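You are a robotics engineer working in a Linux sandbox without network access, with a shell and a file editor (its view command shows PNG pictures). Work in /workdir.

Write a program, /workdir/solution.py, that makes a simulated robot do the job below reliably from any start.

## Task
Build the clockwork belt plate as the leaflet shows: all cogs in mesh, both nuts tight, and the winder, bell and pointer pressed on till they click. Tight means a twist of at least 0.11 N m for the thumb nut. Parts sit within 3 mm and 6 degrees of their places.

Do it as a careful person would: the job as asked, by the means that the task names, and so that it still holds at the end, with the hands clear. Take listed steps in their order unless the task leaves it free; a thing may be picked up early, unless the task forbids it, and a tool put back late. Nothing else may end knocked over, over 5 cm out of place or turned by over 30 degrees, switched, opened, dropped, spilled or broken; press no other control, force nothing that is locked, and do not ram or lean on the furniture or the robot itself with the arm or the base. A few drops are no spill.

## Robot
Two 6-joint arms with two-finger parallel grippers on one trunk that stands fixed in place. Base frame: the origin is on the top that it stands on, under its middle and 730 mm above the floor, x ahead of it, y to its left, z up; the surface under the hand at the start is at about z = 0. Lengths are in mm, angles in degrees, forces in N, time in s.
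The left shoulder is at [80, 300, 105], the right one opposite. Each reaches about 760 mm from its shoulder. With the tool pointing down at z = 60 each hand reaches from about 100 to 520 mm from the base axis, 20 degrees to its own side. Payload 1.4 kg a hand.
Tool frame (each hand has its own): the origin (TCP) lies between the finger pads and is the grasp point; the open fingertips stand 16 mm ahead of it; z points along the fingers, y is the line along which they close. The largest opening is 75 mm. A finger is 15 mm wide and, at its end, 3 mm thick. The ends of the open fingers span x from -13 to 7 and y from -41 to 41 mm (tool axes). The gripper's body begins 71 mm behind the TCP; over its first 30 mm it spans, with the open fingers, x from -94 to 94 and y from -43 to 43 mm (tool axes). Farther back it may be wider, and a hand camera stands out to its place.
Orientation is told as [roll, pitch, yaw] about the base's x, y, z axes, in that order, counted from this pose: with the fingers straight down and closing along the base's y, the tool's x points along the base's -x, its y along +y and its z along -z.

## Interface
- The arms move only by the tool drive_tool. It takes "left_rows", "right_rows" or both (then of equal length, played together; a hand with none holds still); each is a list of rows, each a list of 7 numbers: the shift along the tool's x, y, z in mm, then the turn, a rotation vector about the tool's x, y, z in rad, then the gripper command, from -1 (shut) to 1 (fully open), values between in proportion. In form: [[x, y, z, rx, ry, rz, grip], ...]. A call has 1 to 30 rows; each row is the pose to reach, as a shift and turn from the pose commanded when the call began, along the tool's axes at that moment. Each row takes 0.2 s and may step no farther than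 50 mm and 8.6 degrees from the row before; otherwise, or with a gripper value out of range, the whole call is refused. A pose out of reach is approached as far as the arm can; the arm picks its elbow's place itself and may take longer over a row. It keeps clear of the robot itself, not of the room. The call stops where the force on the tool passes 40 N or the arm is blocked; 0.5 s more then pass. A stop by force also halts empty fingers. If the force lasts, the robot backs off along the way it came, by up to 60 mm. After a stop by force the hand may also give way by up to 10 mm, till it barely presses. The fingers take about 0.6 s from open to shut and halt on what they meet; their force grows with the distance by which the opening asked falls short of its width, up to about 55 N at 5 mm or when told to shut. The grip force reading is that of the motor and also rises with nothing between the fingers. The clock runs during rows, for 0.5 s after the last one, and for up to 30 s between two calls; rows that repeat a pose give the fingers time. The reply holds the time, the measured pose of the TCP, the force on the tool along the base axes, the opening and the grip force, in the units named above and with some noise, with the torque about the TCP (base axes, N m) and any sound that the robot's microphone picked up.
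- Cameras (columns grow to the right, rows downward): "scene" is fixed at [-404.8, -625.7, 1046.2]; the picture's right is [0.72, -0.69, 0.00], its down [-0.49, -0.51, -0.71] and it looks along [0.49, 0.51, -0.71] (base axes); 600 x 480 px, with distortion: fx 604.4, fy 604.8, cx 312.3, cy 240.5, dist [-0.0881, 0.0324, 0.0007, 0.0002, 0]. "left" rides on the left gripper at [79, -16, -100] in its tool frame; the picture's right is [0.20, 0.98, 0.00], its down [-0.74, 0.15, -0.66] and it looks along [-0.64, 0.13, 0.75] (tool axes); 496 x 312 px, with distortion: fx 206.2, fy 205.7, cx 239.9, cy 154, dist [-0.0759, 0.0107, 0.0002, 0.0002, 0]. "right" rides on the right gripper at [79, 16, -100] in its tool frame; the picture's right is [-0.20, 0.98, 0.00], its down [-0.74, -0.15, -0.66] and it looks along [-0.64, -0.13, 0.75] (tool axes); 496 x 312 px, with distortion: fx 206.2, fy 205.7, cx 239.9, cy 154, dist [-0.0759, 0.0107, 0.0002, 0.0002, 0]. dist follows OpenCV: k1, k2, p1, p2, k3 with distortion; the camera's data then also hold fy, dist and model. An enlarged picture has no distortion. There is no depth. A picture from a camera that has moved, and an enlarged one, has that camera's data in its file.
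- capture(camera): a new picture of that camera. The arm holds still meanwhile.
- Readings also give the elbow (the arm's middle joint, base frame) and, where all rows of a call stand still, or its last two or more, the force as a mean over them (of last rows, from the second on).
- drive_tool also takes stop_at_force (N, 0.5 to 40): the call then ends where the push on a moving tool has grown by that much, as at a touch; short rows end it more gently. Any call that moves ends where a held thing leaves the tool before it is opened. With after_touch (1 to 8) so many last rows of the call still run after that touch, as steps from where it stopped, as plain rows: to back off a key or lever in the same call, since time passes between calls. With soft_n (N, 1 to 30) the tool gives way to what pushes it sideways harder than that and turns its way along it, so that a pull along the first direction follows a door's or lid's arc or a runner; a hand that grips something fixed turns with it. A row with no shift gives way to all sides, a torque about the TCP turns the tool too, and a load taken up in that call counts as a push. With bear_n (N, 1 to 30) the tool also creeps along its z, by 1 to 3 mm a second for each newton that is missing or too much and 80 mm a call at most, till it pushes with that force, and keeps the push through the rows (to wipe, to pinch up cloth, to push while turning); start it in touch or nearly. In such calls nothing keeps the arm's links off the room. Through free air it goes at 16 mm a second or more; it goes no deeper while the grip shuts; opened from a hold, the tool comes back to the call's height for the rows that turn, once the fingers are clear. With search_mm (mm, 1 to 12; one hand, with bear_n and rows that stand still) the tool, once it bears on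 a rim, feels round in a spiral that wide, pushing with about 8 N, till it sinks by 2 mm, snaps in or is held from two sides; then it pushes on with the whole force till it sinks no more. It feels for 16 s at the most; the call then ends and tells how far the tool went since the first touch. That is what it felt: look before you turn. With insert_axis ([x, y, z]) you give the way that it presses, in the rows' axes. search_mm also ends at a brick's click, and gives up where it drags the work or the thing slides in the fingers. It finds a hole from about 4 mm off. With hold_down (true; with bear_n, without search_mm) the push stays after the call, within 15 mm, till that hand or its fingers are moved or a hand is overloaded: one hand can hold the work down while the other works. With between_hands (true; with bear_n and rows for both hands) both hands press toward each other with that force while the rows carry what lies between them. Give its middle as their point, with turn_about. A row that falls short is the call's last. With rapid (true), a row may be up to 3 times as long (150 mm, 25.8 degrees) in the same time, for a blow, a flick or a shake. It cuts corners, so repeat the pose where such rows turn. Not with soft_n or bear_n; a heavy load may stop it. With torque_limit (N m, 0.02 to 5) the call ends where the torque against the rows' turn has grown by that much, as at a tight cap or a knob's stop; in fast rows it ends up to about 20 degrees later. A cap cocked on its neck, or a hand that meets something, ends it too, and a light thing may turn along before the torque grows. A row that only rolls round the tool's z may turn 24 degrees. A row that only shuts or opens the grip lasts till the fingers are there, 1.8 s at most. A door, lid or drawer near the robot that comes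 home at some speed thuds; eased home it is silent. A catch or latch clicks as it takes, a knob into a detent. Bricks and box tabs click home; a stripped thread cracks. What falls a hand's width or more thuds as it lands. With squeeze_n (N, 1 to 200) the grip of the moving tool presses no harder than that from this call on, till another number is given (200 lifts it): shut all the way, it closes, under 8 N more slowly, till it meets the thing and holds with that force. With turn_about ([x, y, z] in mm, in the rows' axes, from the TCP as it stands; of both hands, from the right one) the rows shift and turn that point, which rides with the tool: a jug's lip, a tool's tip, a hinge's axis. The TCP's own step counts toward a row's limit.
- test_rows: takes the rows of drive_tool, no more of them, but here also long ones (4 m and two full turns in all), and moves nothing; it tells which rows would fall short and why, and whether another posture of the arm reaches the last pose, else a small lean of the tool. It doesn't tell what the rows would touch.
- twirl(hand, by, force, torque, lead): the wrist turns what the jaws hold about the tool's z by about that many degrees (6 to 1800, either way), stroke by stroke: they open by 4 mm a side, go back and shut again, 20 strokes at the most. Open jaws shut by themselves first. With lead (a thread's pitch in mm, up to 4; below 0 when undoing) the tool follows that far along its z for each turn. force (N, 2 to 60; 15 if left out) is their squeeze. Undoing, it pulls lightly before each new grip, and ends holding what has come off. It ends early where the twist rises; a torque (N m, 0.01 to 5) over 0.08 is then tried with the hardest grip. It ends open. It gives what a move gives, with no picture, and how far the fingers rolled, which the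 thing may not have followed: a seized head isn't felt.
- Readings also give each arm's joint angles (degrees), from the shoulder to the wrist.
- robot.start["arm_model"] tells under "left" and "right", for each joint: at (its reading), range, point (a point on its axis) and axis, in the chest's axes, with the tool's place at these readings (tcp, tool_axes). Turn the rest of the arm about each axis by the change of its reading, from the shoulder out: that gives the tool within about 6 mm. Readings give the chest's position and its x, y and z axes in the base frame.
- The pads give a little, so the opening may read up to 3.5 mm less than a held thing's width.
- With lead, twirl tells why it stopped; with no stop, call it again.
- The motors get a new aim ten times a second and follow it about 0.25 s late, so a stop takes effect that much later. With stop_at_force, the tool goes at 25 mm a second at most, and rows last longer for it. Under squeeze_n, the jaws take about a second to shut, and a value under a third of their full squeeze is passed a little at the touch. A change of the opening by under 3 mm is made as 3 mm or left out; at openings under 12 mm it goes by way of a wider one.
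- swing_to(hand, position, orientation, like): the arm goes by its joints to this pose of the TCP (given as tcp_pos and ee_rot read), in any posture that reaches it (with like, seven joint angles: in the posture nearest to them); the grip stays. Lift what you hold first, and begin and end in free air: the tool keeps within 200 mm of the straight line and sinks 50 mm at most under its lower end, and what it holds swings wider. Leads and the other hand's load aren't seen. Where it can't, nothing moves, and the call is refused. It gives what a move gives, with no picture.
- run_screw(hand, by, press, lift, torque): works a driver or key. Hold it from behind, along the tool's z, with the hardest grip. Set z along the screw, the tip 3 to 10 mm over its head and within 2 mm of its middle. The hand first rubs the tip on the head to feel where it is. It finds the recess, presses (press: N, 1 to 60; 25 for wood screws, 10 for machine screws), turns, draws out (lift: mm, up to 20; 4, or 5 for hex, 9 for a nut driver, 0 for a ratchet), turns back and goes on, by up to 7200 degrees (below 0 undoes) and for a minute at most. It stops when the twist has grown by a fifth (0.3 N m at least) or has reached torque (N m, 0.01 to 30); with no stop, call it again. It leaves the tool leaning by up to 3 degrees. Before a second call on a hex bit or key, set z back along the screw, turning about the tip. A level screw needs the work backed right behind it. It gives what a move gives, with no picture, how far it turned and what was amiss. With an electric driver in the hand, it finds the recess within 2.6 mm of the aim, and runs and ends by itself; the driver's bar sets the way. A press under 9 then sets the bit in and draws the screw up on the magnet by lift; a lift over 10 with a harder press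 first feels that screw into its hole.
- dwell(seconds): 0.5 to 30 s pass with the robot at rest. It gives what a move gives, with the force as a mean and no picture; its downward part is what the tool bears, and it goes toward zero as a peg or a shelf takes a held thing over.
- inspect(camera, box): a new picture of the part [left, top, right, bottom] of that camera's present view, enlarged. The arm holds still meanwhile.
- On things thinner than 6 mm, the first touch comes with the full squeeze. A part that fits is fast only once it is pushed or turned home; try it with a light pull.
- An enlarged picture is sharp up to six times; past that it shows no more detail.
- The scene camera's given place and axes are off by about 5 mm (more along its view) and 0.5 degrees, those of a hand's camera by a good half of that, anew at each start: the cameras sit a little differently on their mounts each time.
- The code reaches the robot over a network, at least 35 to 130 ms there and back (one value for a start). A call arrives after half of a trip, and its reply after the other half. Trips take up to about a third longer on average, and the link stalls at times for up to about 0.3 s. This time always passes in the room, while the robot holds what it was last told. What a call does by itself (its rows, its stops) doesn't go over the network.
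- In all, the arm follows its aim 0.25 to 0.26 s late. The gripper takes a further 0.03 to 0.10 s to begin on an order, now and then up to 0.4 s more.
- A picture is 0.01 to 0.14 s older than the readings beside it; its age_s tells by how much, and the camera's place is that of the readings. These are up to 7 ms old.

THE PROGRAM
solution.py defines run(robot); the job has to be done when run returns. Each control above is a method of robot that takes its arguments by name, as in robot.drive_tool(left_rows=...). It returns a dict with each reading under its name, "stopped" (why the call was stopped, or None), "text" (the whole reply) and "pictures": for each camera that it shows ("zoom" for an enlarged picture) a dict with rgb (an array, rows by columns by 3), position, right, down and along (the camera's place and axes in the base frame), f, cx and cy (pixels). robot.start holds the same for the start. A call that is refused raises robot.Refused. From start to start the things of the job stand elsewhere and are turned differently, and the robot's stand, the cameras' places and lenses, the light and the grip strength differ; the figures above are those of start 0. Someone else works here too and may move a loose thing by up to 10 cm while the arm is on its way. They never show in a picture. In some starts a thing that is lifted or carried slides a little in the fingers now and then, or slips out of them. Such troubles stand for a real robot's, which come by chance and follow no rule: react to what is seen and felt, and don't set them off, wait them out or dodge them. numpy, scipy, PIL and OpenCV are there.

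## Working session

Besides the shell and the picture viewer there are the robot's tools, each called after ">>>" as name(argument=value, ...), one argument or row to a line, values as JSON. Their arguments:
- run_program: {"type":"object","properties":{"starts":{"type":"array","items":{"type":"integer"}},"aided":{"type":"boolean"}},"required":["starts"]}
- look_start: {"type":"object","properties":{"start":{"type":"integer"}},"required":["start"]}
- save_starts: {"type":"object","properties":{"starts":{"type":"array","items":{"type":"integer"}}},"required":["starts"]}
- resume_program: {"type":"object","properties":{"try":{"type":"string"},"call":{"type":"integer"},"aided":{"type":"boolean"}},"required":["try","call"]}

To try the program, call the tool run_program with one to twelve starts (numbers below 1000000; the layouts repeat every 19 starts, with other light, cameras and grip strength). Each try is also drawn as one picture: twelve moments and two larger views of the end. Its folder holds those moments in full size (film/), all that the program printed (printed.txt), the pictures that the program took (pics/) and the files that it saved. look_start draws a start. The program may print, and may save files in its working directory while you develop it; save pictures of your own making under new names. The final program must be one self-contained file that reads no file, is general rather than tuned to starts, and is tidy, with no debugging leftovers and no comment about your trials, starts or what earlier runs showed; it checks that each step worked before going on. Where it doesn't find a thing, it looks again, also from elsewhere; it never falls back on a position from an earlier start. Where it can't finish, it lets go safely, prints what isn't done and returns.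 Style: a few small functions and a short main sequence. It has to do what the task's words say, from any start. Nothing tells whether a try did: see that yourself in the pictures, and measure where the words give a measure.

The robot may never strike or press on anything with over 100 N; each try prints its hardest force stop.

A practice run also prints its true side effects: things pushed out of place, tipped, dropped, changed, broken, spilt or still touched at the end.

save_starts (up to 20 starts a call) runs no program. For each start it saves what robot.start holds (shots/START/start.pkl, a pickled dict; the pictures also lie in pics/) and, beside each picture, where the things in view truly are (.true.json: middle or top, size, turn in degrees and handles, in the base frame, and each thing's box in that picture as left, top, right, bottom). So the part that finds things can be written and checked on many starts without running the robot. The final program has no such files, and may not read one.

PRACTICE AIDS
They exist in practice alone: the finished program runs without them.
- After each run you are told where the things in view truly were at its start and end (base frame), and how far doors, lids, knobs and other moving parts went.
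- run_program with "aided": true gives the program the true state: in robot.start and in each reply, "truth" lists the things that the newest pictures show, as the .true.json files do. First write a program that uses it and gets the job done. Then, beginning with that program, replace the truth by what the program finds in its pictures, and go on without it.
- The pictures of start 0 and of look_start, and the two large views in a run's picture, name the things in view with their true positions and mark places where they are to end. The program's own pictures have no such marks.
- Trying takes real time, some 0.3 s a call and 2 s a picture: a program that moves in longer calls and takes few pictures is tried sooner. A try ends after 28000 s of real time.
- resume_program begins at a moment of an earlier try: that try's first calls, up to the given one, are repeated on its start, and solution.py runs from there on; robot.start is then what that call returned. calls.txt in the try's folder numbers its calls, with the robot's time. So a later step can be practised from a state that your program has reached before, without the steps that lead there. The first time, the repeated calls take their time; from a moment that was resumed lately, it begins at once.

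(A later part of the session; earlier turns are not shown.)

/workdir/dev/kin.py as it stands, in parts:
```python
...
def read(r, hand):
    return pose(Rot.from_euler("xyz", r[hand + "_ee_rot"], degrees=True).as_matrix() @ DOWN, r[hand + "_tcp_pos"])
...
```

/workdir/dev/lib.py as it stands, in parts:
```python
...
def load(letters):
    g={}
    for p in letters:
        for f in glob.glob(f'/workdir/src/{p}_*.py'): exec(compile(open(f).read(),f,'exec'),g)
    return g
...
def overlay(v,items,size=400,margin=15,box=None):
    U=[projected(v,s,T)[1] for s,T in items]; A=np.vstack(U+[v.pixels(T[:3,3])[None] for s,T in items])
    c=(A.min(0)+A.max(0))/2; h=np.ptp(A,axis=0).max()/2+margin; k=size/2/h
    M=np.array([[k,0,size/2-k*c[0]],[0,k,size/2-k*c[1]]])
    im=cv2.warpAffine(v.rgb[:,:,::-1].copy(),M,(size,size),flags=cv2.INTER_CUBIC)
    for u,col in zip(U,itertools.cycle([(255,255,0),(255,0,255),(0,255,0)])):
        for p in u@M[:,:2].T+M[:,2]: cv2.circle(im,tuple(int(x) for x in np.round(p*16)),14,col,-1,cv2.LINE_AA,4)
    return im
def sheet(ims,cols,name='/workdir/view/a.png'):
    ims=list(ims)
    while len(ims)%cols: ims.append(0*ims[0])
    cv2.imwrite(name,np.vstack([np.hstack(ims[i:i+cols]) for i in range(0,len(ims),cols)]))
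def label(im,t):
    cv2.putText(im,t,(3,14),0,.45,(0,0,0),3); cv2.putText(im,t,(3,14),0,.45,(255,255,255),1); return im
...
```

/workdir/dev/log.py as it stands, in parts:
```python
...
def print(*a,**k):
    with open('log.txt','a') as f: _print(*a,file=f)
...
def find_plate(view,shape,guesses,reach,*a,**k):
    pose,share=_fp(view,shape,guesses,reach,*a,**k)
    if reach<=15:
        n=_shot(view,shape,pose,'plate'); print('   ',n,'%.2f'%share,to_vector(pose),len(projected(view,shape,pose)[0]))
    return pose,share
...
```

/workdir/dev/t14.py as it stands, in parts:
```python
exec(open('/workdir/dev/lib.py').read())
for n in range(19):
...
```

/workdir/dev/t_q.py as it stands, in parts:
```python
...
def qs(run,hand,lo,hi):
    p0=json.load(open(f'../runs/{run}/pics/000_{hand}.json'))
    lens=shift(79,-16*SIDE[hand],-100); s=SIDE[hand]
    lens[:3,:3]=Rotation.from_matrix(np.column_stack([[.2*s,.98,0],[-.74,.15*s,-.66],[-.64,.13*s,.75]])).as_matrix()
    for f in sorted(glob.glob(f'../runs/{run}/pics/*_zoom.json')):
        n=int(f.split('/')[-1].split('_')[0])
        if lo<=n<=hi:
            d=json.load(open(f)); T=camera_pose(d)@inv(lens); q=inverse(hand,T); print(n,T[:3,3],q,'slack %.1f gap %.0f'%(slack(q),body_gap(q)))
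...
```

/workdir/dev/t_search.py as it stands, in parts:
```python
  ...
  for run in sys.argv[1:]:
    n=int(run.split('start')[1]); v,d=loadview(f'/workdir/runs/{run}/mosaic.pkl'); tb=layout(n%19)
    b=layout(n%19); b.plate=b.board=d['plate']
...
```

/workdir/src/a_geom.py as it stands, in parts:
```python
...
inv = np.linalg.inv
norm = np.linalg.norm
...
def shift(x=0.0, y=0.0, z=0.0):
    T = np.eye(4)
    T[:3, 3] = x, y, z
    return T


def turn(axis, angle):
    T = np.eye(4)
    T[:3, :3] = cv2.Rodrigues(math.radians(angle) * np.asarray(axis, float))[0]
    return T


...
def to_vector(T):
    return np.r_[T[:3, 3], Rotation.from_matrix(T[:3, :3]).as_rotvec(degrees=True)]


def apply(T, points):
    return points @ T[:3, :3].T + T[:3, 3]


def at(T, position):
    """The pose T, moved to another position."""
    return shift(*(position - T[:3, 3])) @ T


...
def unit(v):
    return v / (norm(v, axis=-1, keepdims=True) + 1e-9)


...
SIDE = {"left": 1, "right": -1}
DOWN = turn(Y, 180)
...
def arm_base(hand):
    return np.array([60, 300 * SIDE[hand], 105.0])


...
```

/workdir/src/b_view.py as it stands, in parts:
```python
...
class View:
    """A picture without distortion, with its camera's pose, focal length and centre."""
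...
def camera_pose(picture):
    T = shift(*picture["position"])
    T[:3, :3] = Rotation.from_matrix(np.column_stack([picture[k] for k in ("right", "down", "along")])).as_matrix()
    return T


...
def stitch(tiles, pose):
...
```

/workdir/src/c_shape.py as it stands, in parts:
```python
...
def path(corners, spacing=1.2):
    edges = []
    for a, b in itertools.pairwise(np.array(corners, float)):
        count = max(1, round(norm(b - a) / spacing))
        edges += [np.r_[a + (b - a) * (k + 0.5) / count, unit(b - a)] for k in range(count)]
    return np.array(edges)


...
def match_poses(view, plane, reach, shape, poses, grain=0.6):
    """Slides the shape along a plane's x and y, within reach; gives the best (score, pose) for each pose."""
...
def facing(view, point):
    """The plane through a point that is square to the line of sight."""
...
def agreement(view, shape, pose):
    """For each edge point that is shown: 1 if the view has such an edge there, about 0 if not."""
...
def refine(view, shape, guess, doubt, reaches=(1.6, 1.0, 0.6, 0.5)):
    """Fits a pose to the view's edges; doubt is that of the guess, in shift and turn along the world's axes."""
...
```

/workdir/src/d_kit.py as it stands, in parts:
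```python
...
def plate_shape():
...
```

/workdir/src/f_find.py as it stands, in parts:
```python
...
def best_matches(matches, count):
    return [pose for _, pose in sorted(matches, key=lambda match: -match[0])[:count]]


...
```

```bash
cd /workdir && cat > dev/mk_first.py <<'E'
exec(open('/workdir/dev/lib.py').read())
import os
out=[]
for run in sorted(glob.glob('/workdir/runs/02[1368]_*')):
    sts=sorted(glob.glob(run+'/state*.pkl'))
    if not os.path.exists(run+'/mosaic.pkl'):
        if not sts: continue
        st=pickle.load(open(sts[-1],'rb')); plate=st['extra'].get('board')
    else: plate=pickle.load(open(run+'/mosaic.pkl','rb'))['plate']
    if plate is None: continue
    J=[(f,json.load(open(f))) for f in sorted(glob.glob(run+'/pics/*_zoom.json'),key=lambda f:int(os.path.basename(f).split('_')[0]))]
    groups=[]
    for f,d in J:
        if d['position'][2]>500: continue
        if groups and norm(np.subtract(groups[-1][-1][1]['position'],d['position']))<1 and abs(groups[-1][-1][1]['f']/d['f']-1)<.03: groups[-1].append((f,d))
        else: groups.append([(f,d)])
    for hand in SIDE:
        s=SIDE[hand]; lens=shift(79,-16*s,-100); lens[:3,:3]=Rotation.from_matrix(np.column_stack([[.2*s,.98,0],[-.74,.15*s,-.66],[-.64,.13*s,.75]])).as_matrix()
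        offset=(plate[:3,3]+[15,0,0]-arm_base(hand))*[1,1,0]; bearing=math.degrees(math.atan2(offset[1],offset[0]))
        spot=shift(*arm_base(hand)[:2],105)@turn(Z,bearing)@shift(min(norm(offset),430)); want=spot@shift(-30,0)@turn(Y,-8)@DOWN
        for g in groups:
            T=camera_pose(g[0][1])@inv(lens); v=to_vector(inv(want)@T)
            if norm(v[:3])<14 and norm(v[3:])<5:
                tiles=[dict(d,rgb=cv2.imread(f[:-5]+'.png')[:,:,::-1]) for f,d in g]
                rgb,pose,focal,centre=stitch(tiles,camera_pose(g[0][1]))
                n=int(os.path.basename(g[0][0]).split('_')[0])
                out.append(dict(run=os.path.basename(run),hand=hand,n=n,png=cv2.imencode('.png',rgb)[1],pose=pose,focal=focal,centre=centre,plate=plate,mount=lens)); print(out[-1]['run'],hand,n,len(g),rgb.shape); break
pickle.dump(out,open('/workdir/dev/first.pkl','wb'))
E
python3 dev/mk_first.py 2>&1 | tr '\n' ';'
```

```text
021_start16 left 144 1 (312, 496, 3);021_start16 right 33 1 (312, 496, 3);021_start4 left 136 1 (312, 496, 3);021_start4 right 28 1 (312, 496, 3);021_start9 left 35 1 (312, 496, 3);021_start9 right 195 2 (522, 497, 3);023_start0 left 28 1 (312, 496, 3);023_start0 right 138 1 (312, 496, 3);023_start1 left 69 1 (312, 496, 3);023_start1 right 32 1 (312, 496, 3);023_start10 left 28 1 (312, 496, 3);023_start14 left 85 1 (312, 496, 3);023_start14 right 30 2 (548, 509, 3);023_start16 right 33 1 (312, 496, 3);023_start18 left 31 1 (312, 496, 3);023_start3 left 68 1 (312, 496, 3);023_start3 right 28 2 (528, 497, 3);023_start7 left 34 2 (315, 751, 3);023_start7 right 86 2 (528, 497, 3);026_start19 left 28 1 (312, 496, 3);026_start19 right 107 1 (312, 496, 3);026_start21 left 28 2 (314, 809, 3);026_start21 right 724 2 (515, 501, 3);026_start22 left 30 1 (312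, 496, 3);026_start22 right 352 2 (525, 499, 3);026_start24 left 34 1 (312, 496, 3);026_start24 right 393 2 (532, 498, 3);026_start25 left 25 1 (312, 496, 3);026_start25 right 84 1 (312, 496, 3);026_start26 left 23 1 (312, 496, 3);026_start26 right 1003 2 (548, 499, 3);026_start27 left 168 1 (312, 496, 3);026_start27 right 23 1 (312, 496, 3);026_start29 left 28 1 (312, 496, 3);026_start31 left 28 1 (312, 496, 3);026_start31 right 181 1 (312, 496, 3);026_start32 left 35 2 (526, 498, 3);026_start32 right 93 1 (312, 496, 3);026_start33 left 28 1 (312, 496, 3);026_start33 right 136 1 (312, 496, 3);026_start34 left 234 1 (312, 496, 3);026_start34 right 31 1 (312, 496, 3);028_start0 left 31 1 (312, 496, 3);028_start0 right 162 1 (312, 496, 3);028_start1 left 34 1 (312, 496, 3);028_start1 right 164 1 (312, 496, 3);028_start15 right 26 1 (312, 496, 3);028_start16 left 33 1 (312, 496, 3);028_start16 right 177 1 (312, 496, 3);028_start18 left 32 1 (312, 496, 3);028_start4 right 28 1 (312, 496, 3);028_start6 left 176 1 (312, 496, 3);028_start6 right 39 1 (312, 496, 3);028_start9 left 37 1 (312, 496, 3);
```

```bash
cd /workdir && cat > dev/t_first.py <<'E'
exec(open('/workdir/dev/lib.py').read())
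D=[d for d in pickle.load(open('/workdir/dev/first.pkl','rb')) if d['n']<200]
shape=plate_shape(); ims=[]; res=[]
def wide(view,plate,yaws,doubt):
    matches=[]
    ray=unit(plate[:3,3]-view.eye)
    for k in (-16,-8,0,8,16):
        guess=shift(*k*ray)@plate
        matches+=match_poses(view,facing(view,apply(guess,30*Z)),45,shape,[guess@turn(Z,y) for y in yaws],1.0)
    return find_plate(view,shape,best_matches(matches,2),8,np.arange(-2,2.1,1),doubt)
for d in D:
    v=View(cv2.imdecode(d['png'],1),d['pose'],d['focal'],d['centre']); v.screens.append(functools.partial(behind_fingers,mount=d['mount'],opening=56))
    doubt=[10,10,10,4,4,4]; t=time.time()
    p0,s0=find_plate(v,shape,[d['plate']],50,range(-8,9,2),doubt); t1=time.time()
    p1,s1=wide(v,d['plate'],range(-8,9,2),doubt)
    print(d['run'],d['hand'],'%.2f %.2f'%(s0,s1),to_vector(inv(d['plate'])@(p1 if s1>s0 else p0)).round(1),'%.1f %.1f'%(t1-t,time.time()-t1))
    if s1<.5: ims.append(label(overlay(v,[(shape,p1)],500),d['run']))
if ims: sheet(ims,3)
E
python3 dev/t_first.py
```

```text
021_start16 left 0.00 0.01 [-55.2   0.4 -13.8  -0.3  -0.6   6.9] 0.6 0.8
021_start16 right 0.74 0.74 [-11.   -0.3  -1.7   1.1   1.2  -2.5] 0.6 0.9
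021_start4 left 0.02 0.03 [-54.   10.3  -1.6   3.5  -2.3  -3.3] 0.5 0.9
021_start4 right 0.80 0.80 [ 18.6 -18.3  -2.4  -3.3  -0.5   1.1] 0.6 0.9
021_start9 left 0.06 0.08 [-24.7  18.4 -15.3  -3.7  -1.1  -5.7] 0.5 0.8
021_start9 right 0.03 0.03 [-37.9  46.5  -4.4   0.3  -0.4   2.2] 0.6 0.8
023_start0 left 0.07 0.15 [-40.   25.9 -11.4  -0.7   0.4  -2. ] 0.5 0.9
023_start0 right 0.61 0.15 [ -0.2 -29.5  -3.9  -2.8   5.6  -2.9] 0.6 0.8
023_start1 left 0.05 0.04 [-25.1  51.8   5.5  -0.6  -3.   -3.9] 0.5 0.9
023_start1 right 0.77 0.77 [  2.2 -14.9  -2.6  -2.4   3.3   3.7] 0.6 0.8
023_start10 left 0.09 0.11 [-17.4 -16.1 -21.8  -0.6  -3.5  -5.6] 0.4 0.9
023_start14 left 0.07 0.05 [-46.7  29.4   1.7   1.7  -0.7  -2.9] 0.5 0.9
023_start14 right 0.63 0.63 [0.4 6.5 3.3 1.8 0.8 1.1] 0.6 0.8
023_start16 right 0.72 0.72 [-11.3  -0.   -1.7   1.2   1.2  -2.4] 0.5 0.8
023_start18 left 0.08 0.07 [-40.   30.9  -3.9  -2.8  -2.6  -0.2] 0.5 0.8
023_start3 left 0.03 0.07 [-13.9  -9.6 -33.4   0.8   0.8  -4.6] 0.5 0.8
023_start3 right 0.70 0.70 [ 0.5 -2.2  1.9  1.4  2.5 -0.9] 0.7 0.8
023_start7 left 0.78 0.78 [-14.2  -6.3   1.7  -1.7   0.2   1. ] 0.5 0.8
023_start7 right 0.33 0.74 [-7.1 11.6 14.7  2.1 -3.1 -0.6] 0.7 0.8
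026_start19 left 0.94 0.94 [-12.2 -11.7   3.8  -3.1  -3.4  -2.6] 0.5 0.8
026_start19 right 0.71 0.71 [-13.4 -23.5  -2.8  -2.9   6.   -3. ] 0.6 0.8
026_start21 left 0.79 0.79 [ 5.3 13.6 -0.3  1.3 -2.  -1.8] 0.5 0.8
026_start22 left 0.05 0.93 [-4.1  3.1 -1.3  2.8  0.3  2.7] 0.5 0.8
026_start24 left 0.01 0.03 [-14.7  53.2 -24.8  -2.    1.4  -7.6] 0.5 0.8
026_start25 left 0.17 0.37 [ 12.9 -24.6   3.3  -1.3  -1.2   2.8] 0.5 0.8
026_start25 right 0.72 0.72 [ 3.8  1.  -2.3  0.3  0.3 -1.2] 0.6 0.8
026_start26 left 0.92 0.92 [-12.8  -2.1   3.3  -1.3   0.8   1.2] 0.6 0.8
026_start27 left 0.53 0.54 [13.6  1.4  0.5 -0.5  1.4  1.9] 0.5 0.9
026_start27 right 0.70 0.70 [ 26.6 -21.1  -5.5  -3.2   1.   -3.4] 0.6 0.9
026_start29 left 0.09 0.09 [-30.   -1.2   4.7  -3.7  -9.1  -4.3] 0.5 0.8
026_start31 left 0.70 0.70 [11.8  2.3  0.6 -0.5 -0.2  3.1] 0.5 0.8
026_start31 right 0.75 0.75 [14.6  8.9  4.8  1.7  0.3  0.7] 0.5 0.7
026_start32 left 0.41 0.76 [  2.2 -14.7  11.3  -1.7  -1.8   1. ] 0.5 0.8
026_start32 right 0.74 0.74 [-4.2 -6.7  2.5 -0.7  0.3  1.7] 0.5 0.8
026_start33 left 0.08 0.13 [  0.3  28.7 -14.7   4.1  -1.5  -7.6] 0.5 0.8
026_start33 right 0.70 0.70 [-0.1 10.9  3.3  2.   1.2  0.7] 0.6 0.8
026_start34 right 0.74 0.74 [ 0.9  3.6  6.2  1.7 -0.8  1. ] 0.5 0.8
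028_start0 left 0.13 0.09 [-36.   27.2   0.1  -0.1  -0.5  -6.2] 0.5 0.8
028_start0 right 0.73 0.73 [ -1.6 -28.9  -3.2  -2.6   5.7  -2.2] 0.6 0.8
028_start1 left 0.06 0.05 [-26.2  54.4   6.5  -0.7  -2.4  -3.4] 0.5 0.8
028_start1 right 0.78 0.78 [  1.5 -14.8  -2.3  -2.3   3.3   4.1] 0.6 0.8
028_start15 right 0.77 0.77 [-4.5  1.8  3.   1.5 -0.6  0.9] 0.5 0.8
028_start16 left 0.09 0.07 [-42.9  44.2  -0.9  -1.   -1.7  -6.6] 0.5 0.8
028_start16 right 0.67 0.67 [-11.9   1.3  -1.2   1.2   1.2  -2.5] 0.5 0.8
028_start18 left 0.06 0.05 [-41.8  31.2  -3.8  -3.6  -1.2   0.7] 0.5 0.7
028_start4 right 0.81 0.81 [ 18.1 -18.4  -2.4  -3.2  -0.4   1.1] 0.5 0.7
028_start6 left 0.10 0.22 [ -4.9 -25.5  -4.1  -2.    0.2  -8.7] 0.5 0.8
028_start6 right 0.75 0.75 [ 6.1 -1.7  3.3  0.5  0.  -0.9] 0.5 0.7
028_start9 left 0.03 0.09 [-25.4  22.   -9.8  -2.3  -2.1  -5.1] 0.5 0.7
```

View /workdir/view/a.png

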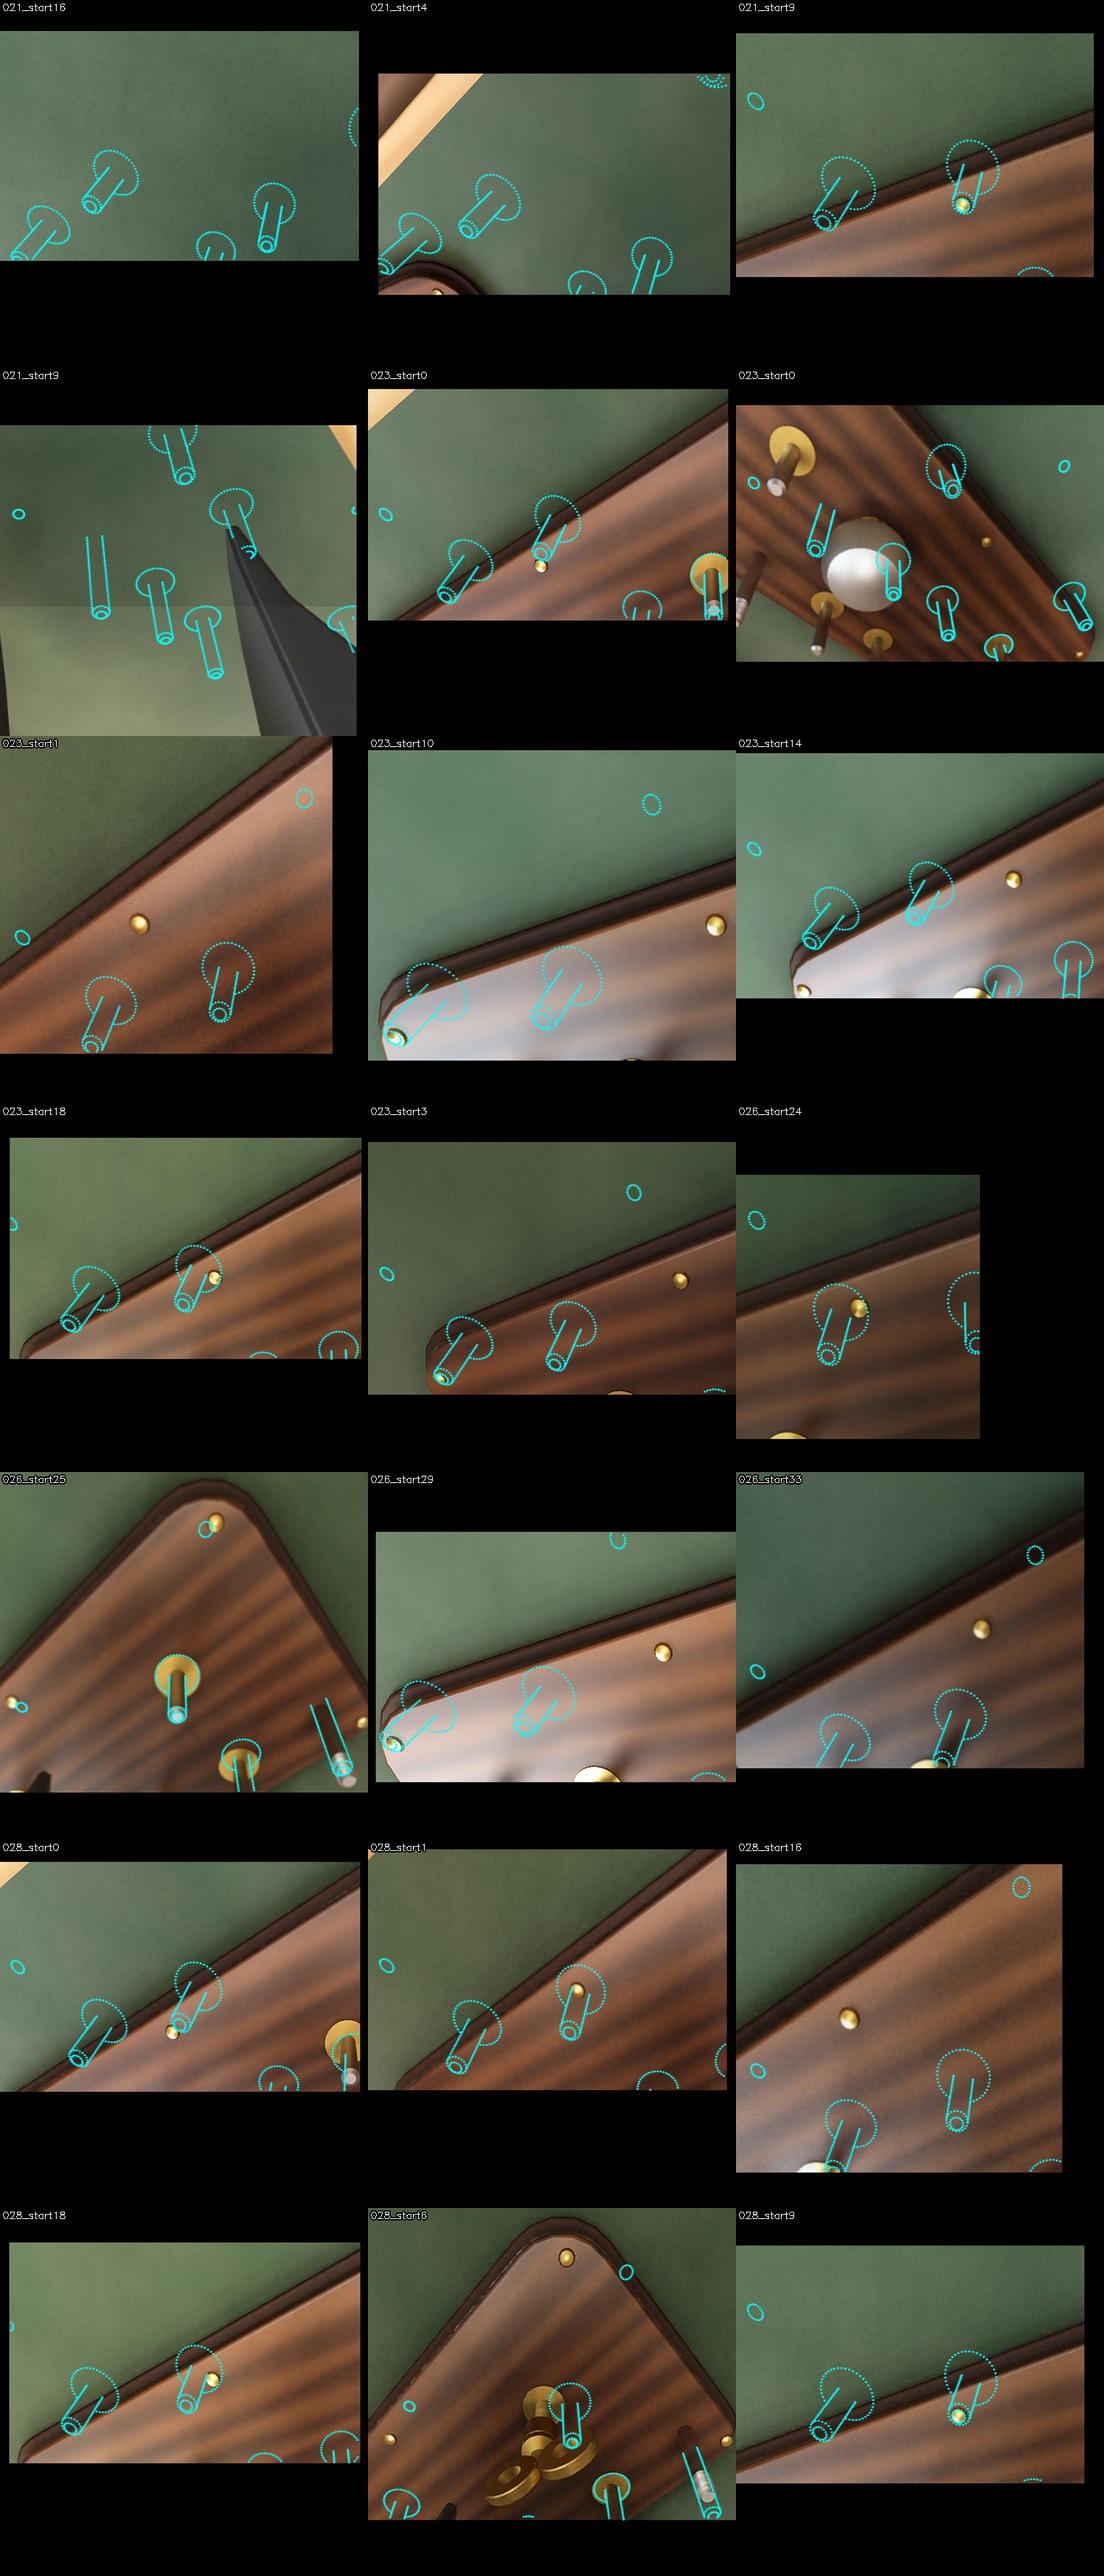

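```bash
cd /workdir && sed -i "s/ and abs(groups\[-1\]\[-1\]\[1\]\['f'\]\/d\['f'\]-1)<.03//; s/tiles=\[dict(d,rgb/g=g[:-1] or g; tiles=[dict(d,rgb/" dev/mk_first.py && python3 dev/mk_first.py | wc -l && cat > dev/t_first.py <<'E'
exec(open('/workdir/dev/lib.py').read())
D=[d for d in pickle.load(open('/workdir/dev/first.pkl','rb')) if d['n']<190 and not (d['run'][:3]=='021' and d['n']>100)]
shape=plate_shape(); ims=[]; res=[]
def cands(view,plate,yaws,mode):
    matches=[]
    ray=unit(plate[:3,3]-view.eye)
    if mode=='flat': return match_poses(view,plate@shift(z=30),50,shape,[plate@turn(Z,y) for y in yaws],.7)
    for k in (-14,0,14):
        guess=shift(*k*ray)@plate
        matches+=match_poses(view,facing(view,apply(guess,30*Z)),45,shape,[guess@turn(Z,y) for y in yaws],1.0 if mode=='f1' else 1.6)
    return matches
def fin(view,poses,doubt,reaches):
    out=[]
    for p in poses:
        p=refine(view,shape,p,doubt,reaches); out.append((agreement(view,shape,p).mean(),p))
    return max(out,key=lambda o:o[0])
for d in D:
    v=View(cv2.imdecode(d['png'],1),d['pose'],d['focal'],d['centre']); v.screens.append(functools.partial(behind_fingers,mount=d['mount'],opening=56))
    doubt=[10,10,10,4,4,4]; t=time.time(); r=[]
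    for mode in 'flat','f1','f2':
        m=cands(v,d['plate'],range(-8,9,2),mode)
        r+=[fin(v,best_matches(m,1),doubt,(2.5,2,1.5,1,.7,.6))[0],fin(v,best_matches(m,3),doubt,(4,4,3,3,2,2,1.5,1,.7,.6))[0]]
    res.append(r)
    if min(r)<.5: print(d['run'],d['hand'],np.array(r))
print(len(res),(np.array(res)>.5).sum(0))
E
python3 dev/t_first.py
```

```text
54
021_start4 right [0.72 0.72 0.2  0.72 0.2  0.72]
023_start0 left [0.23 0.85 0.85 0.85 0.14 0.85]
023_start0 right [0.12 0.56 0.12 0.35 0.09 0.12]
023_start7 right [0.27 0.74 0.74 0.74 0.74 0.74]
026_start19 left [0.81 0.81 0.27 0.81 0.81 0.81]
026_start25 left [0.19 0.32 0.21 0.77 0.23 0.77]
026_start27 right [0.12 0.26 0.17 0.63 0.18 0.63]
026_start31 right [0.63 0.63 0.27 0.63 0.5  0.63]
026_start32 left [0.42 0.76 0.76 0.76 0.76 0.76]
028_start0 right [0.15 0.63 0.37 0.63 0.11 0.15]
028_start1 right [0.65 0.65 0.65 0.65 0.15 0.65]
028_start4 right [0.7  0.7  0.18 0.7  0.22 0.7 ]
028_start6 left [0.18 0.23 0.24 0.65 0.24 0.65]
028_start9 left [0.81 0.81 0.81 0.81 0.16 0.81]
46 [38 43 37 45 36 44]
```

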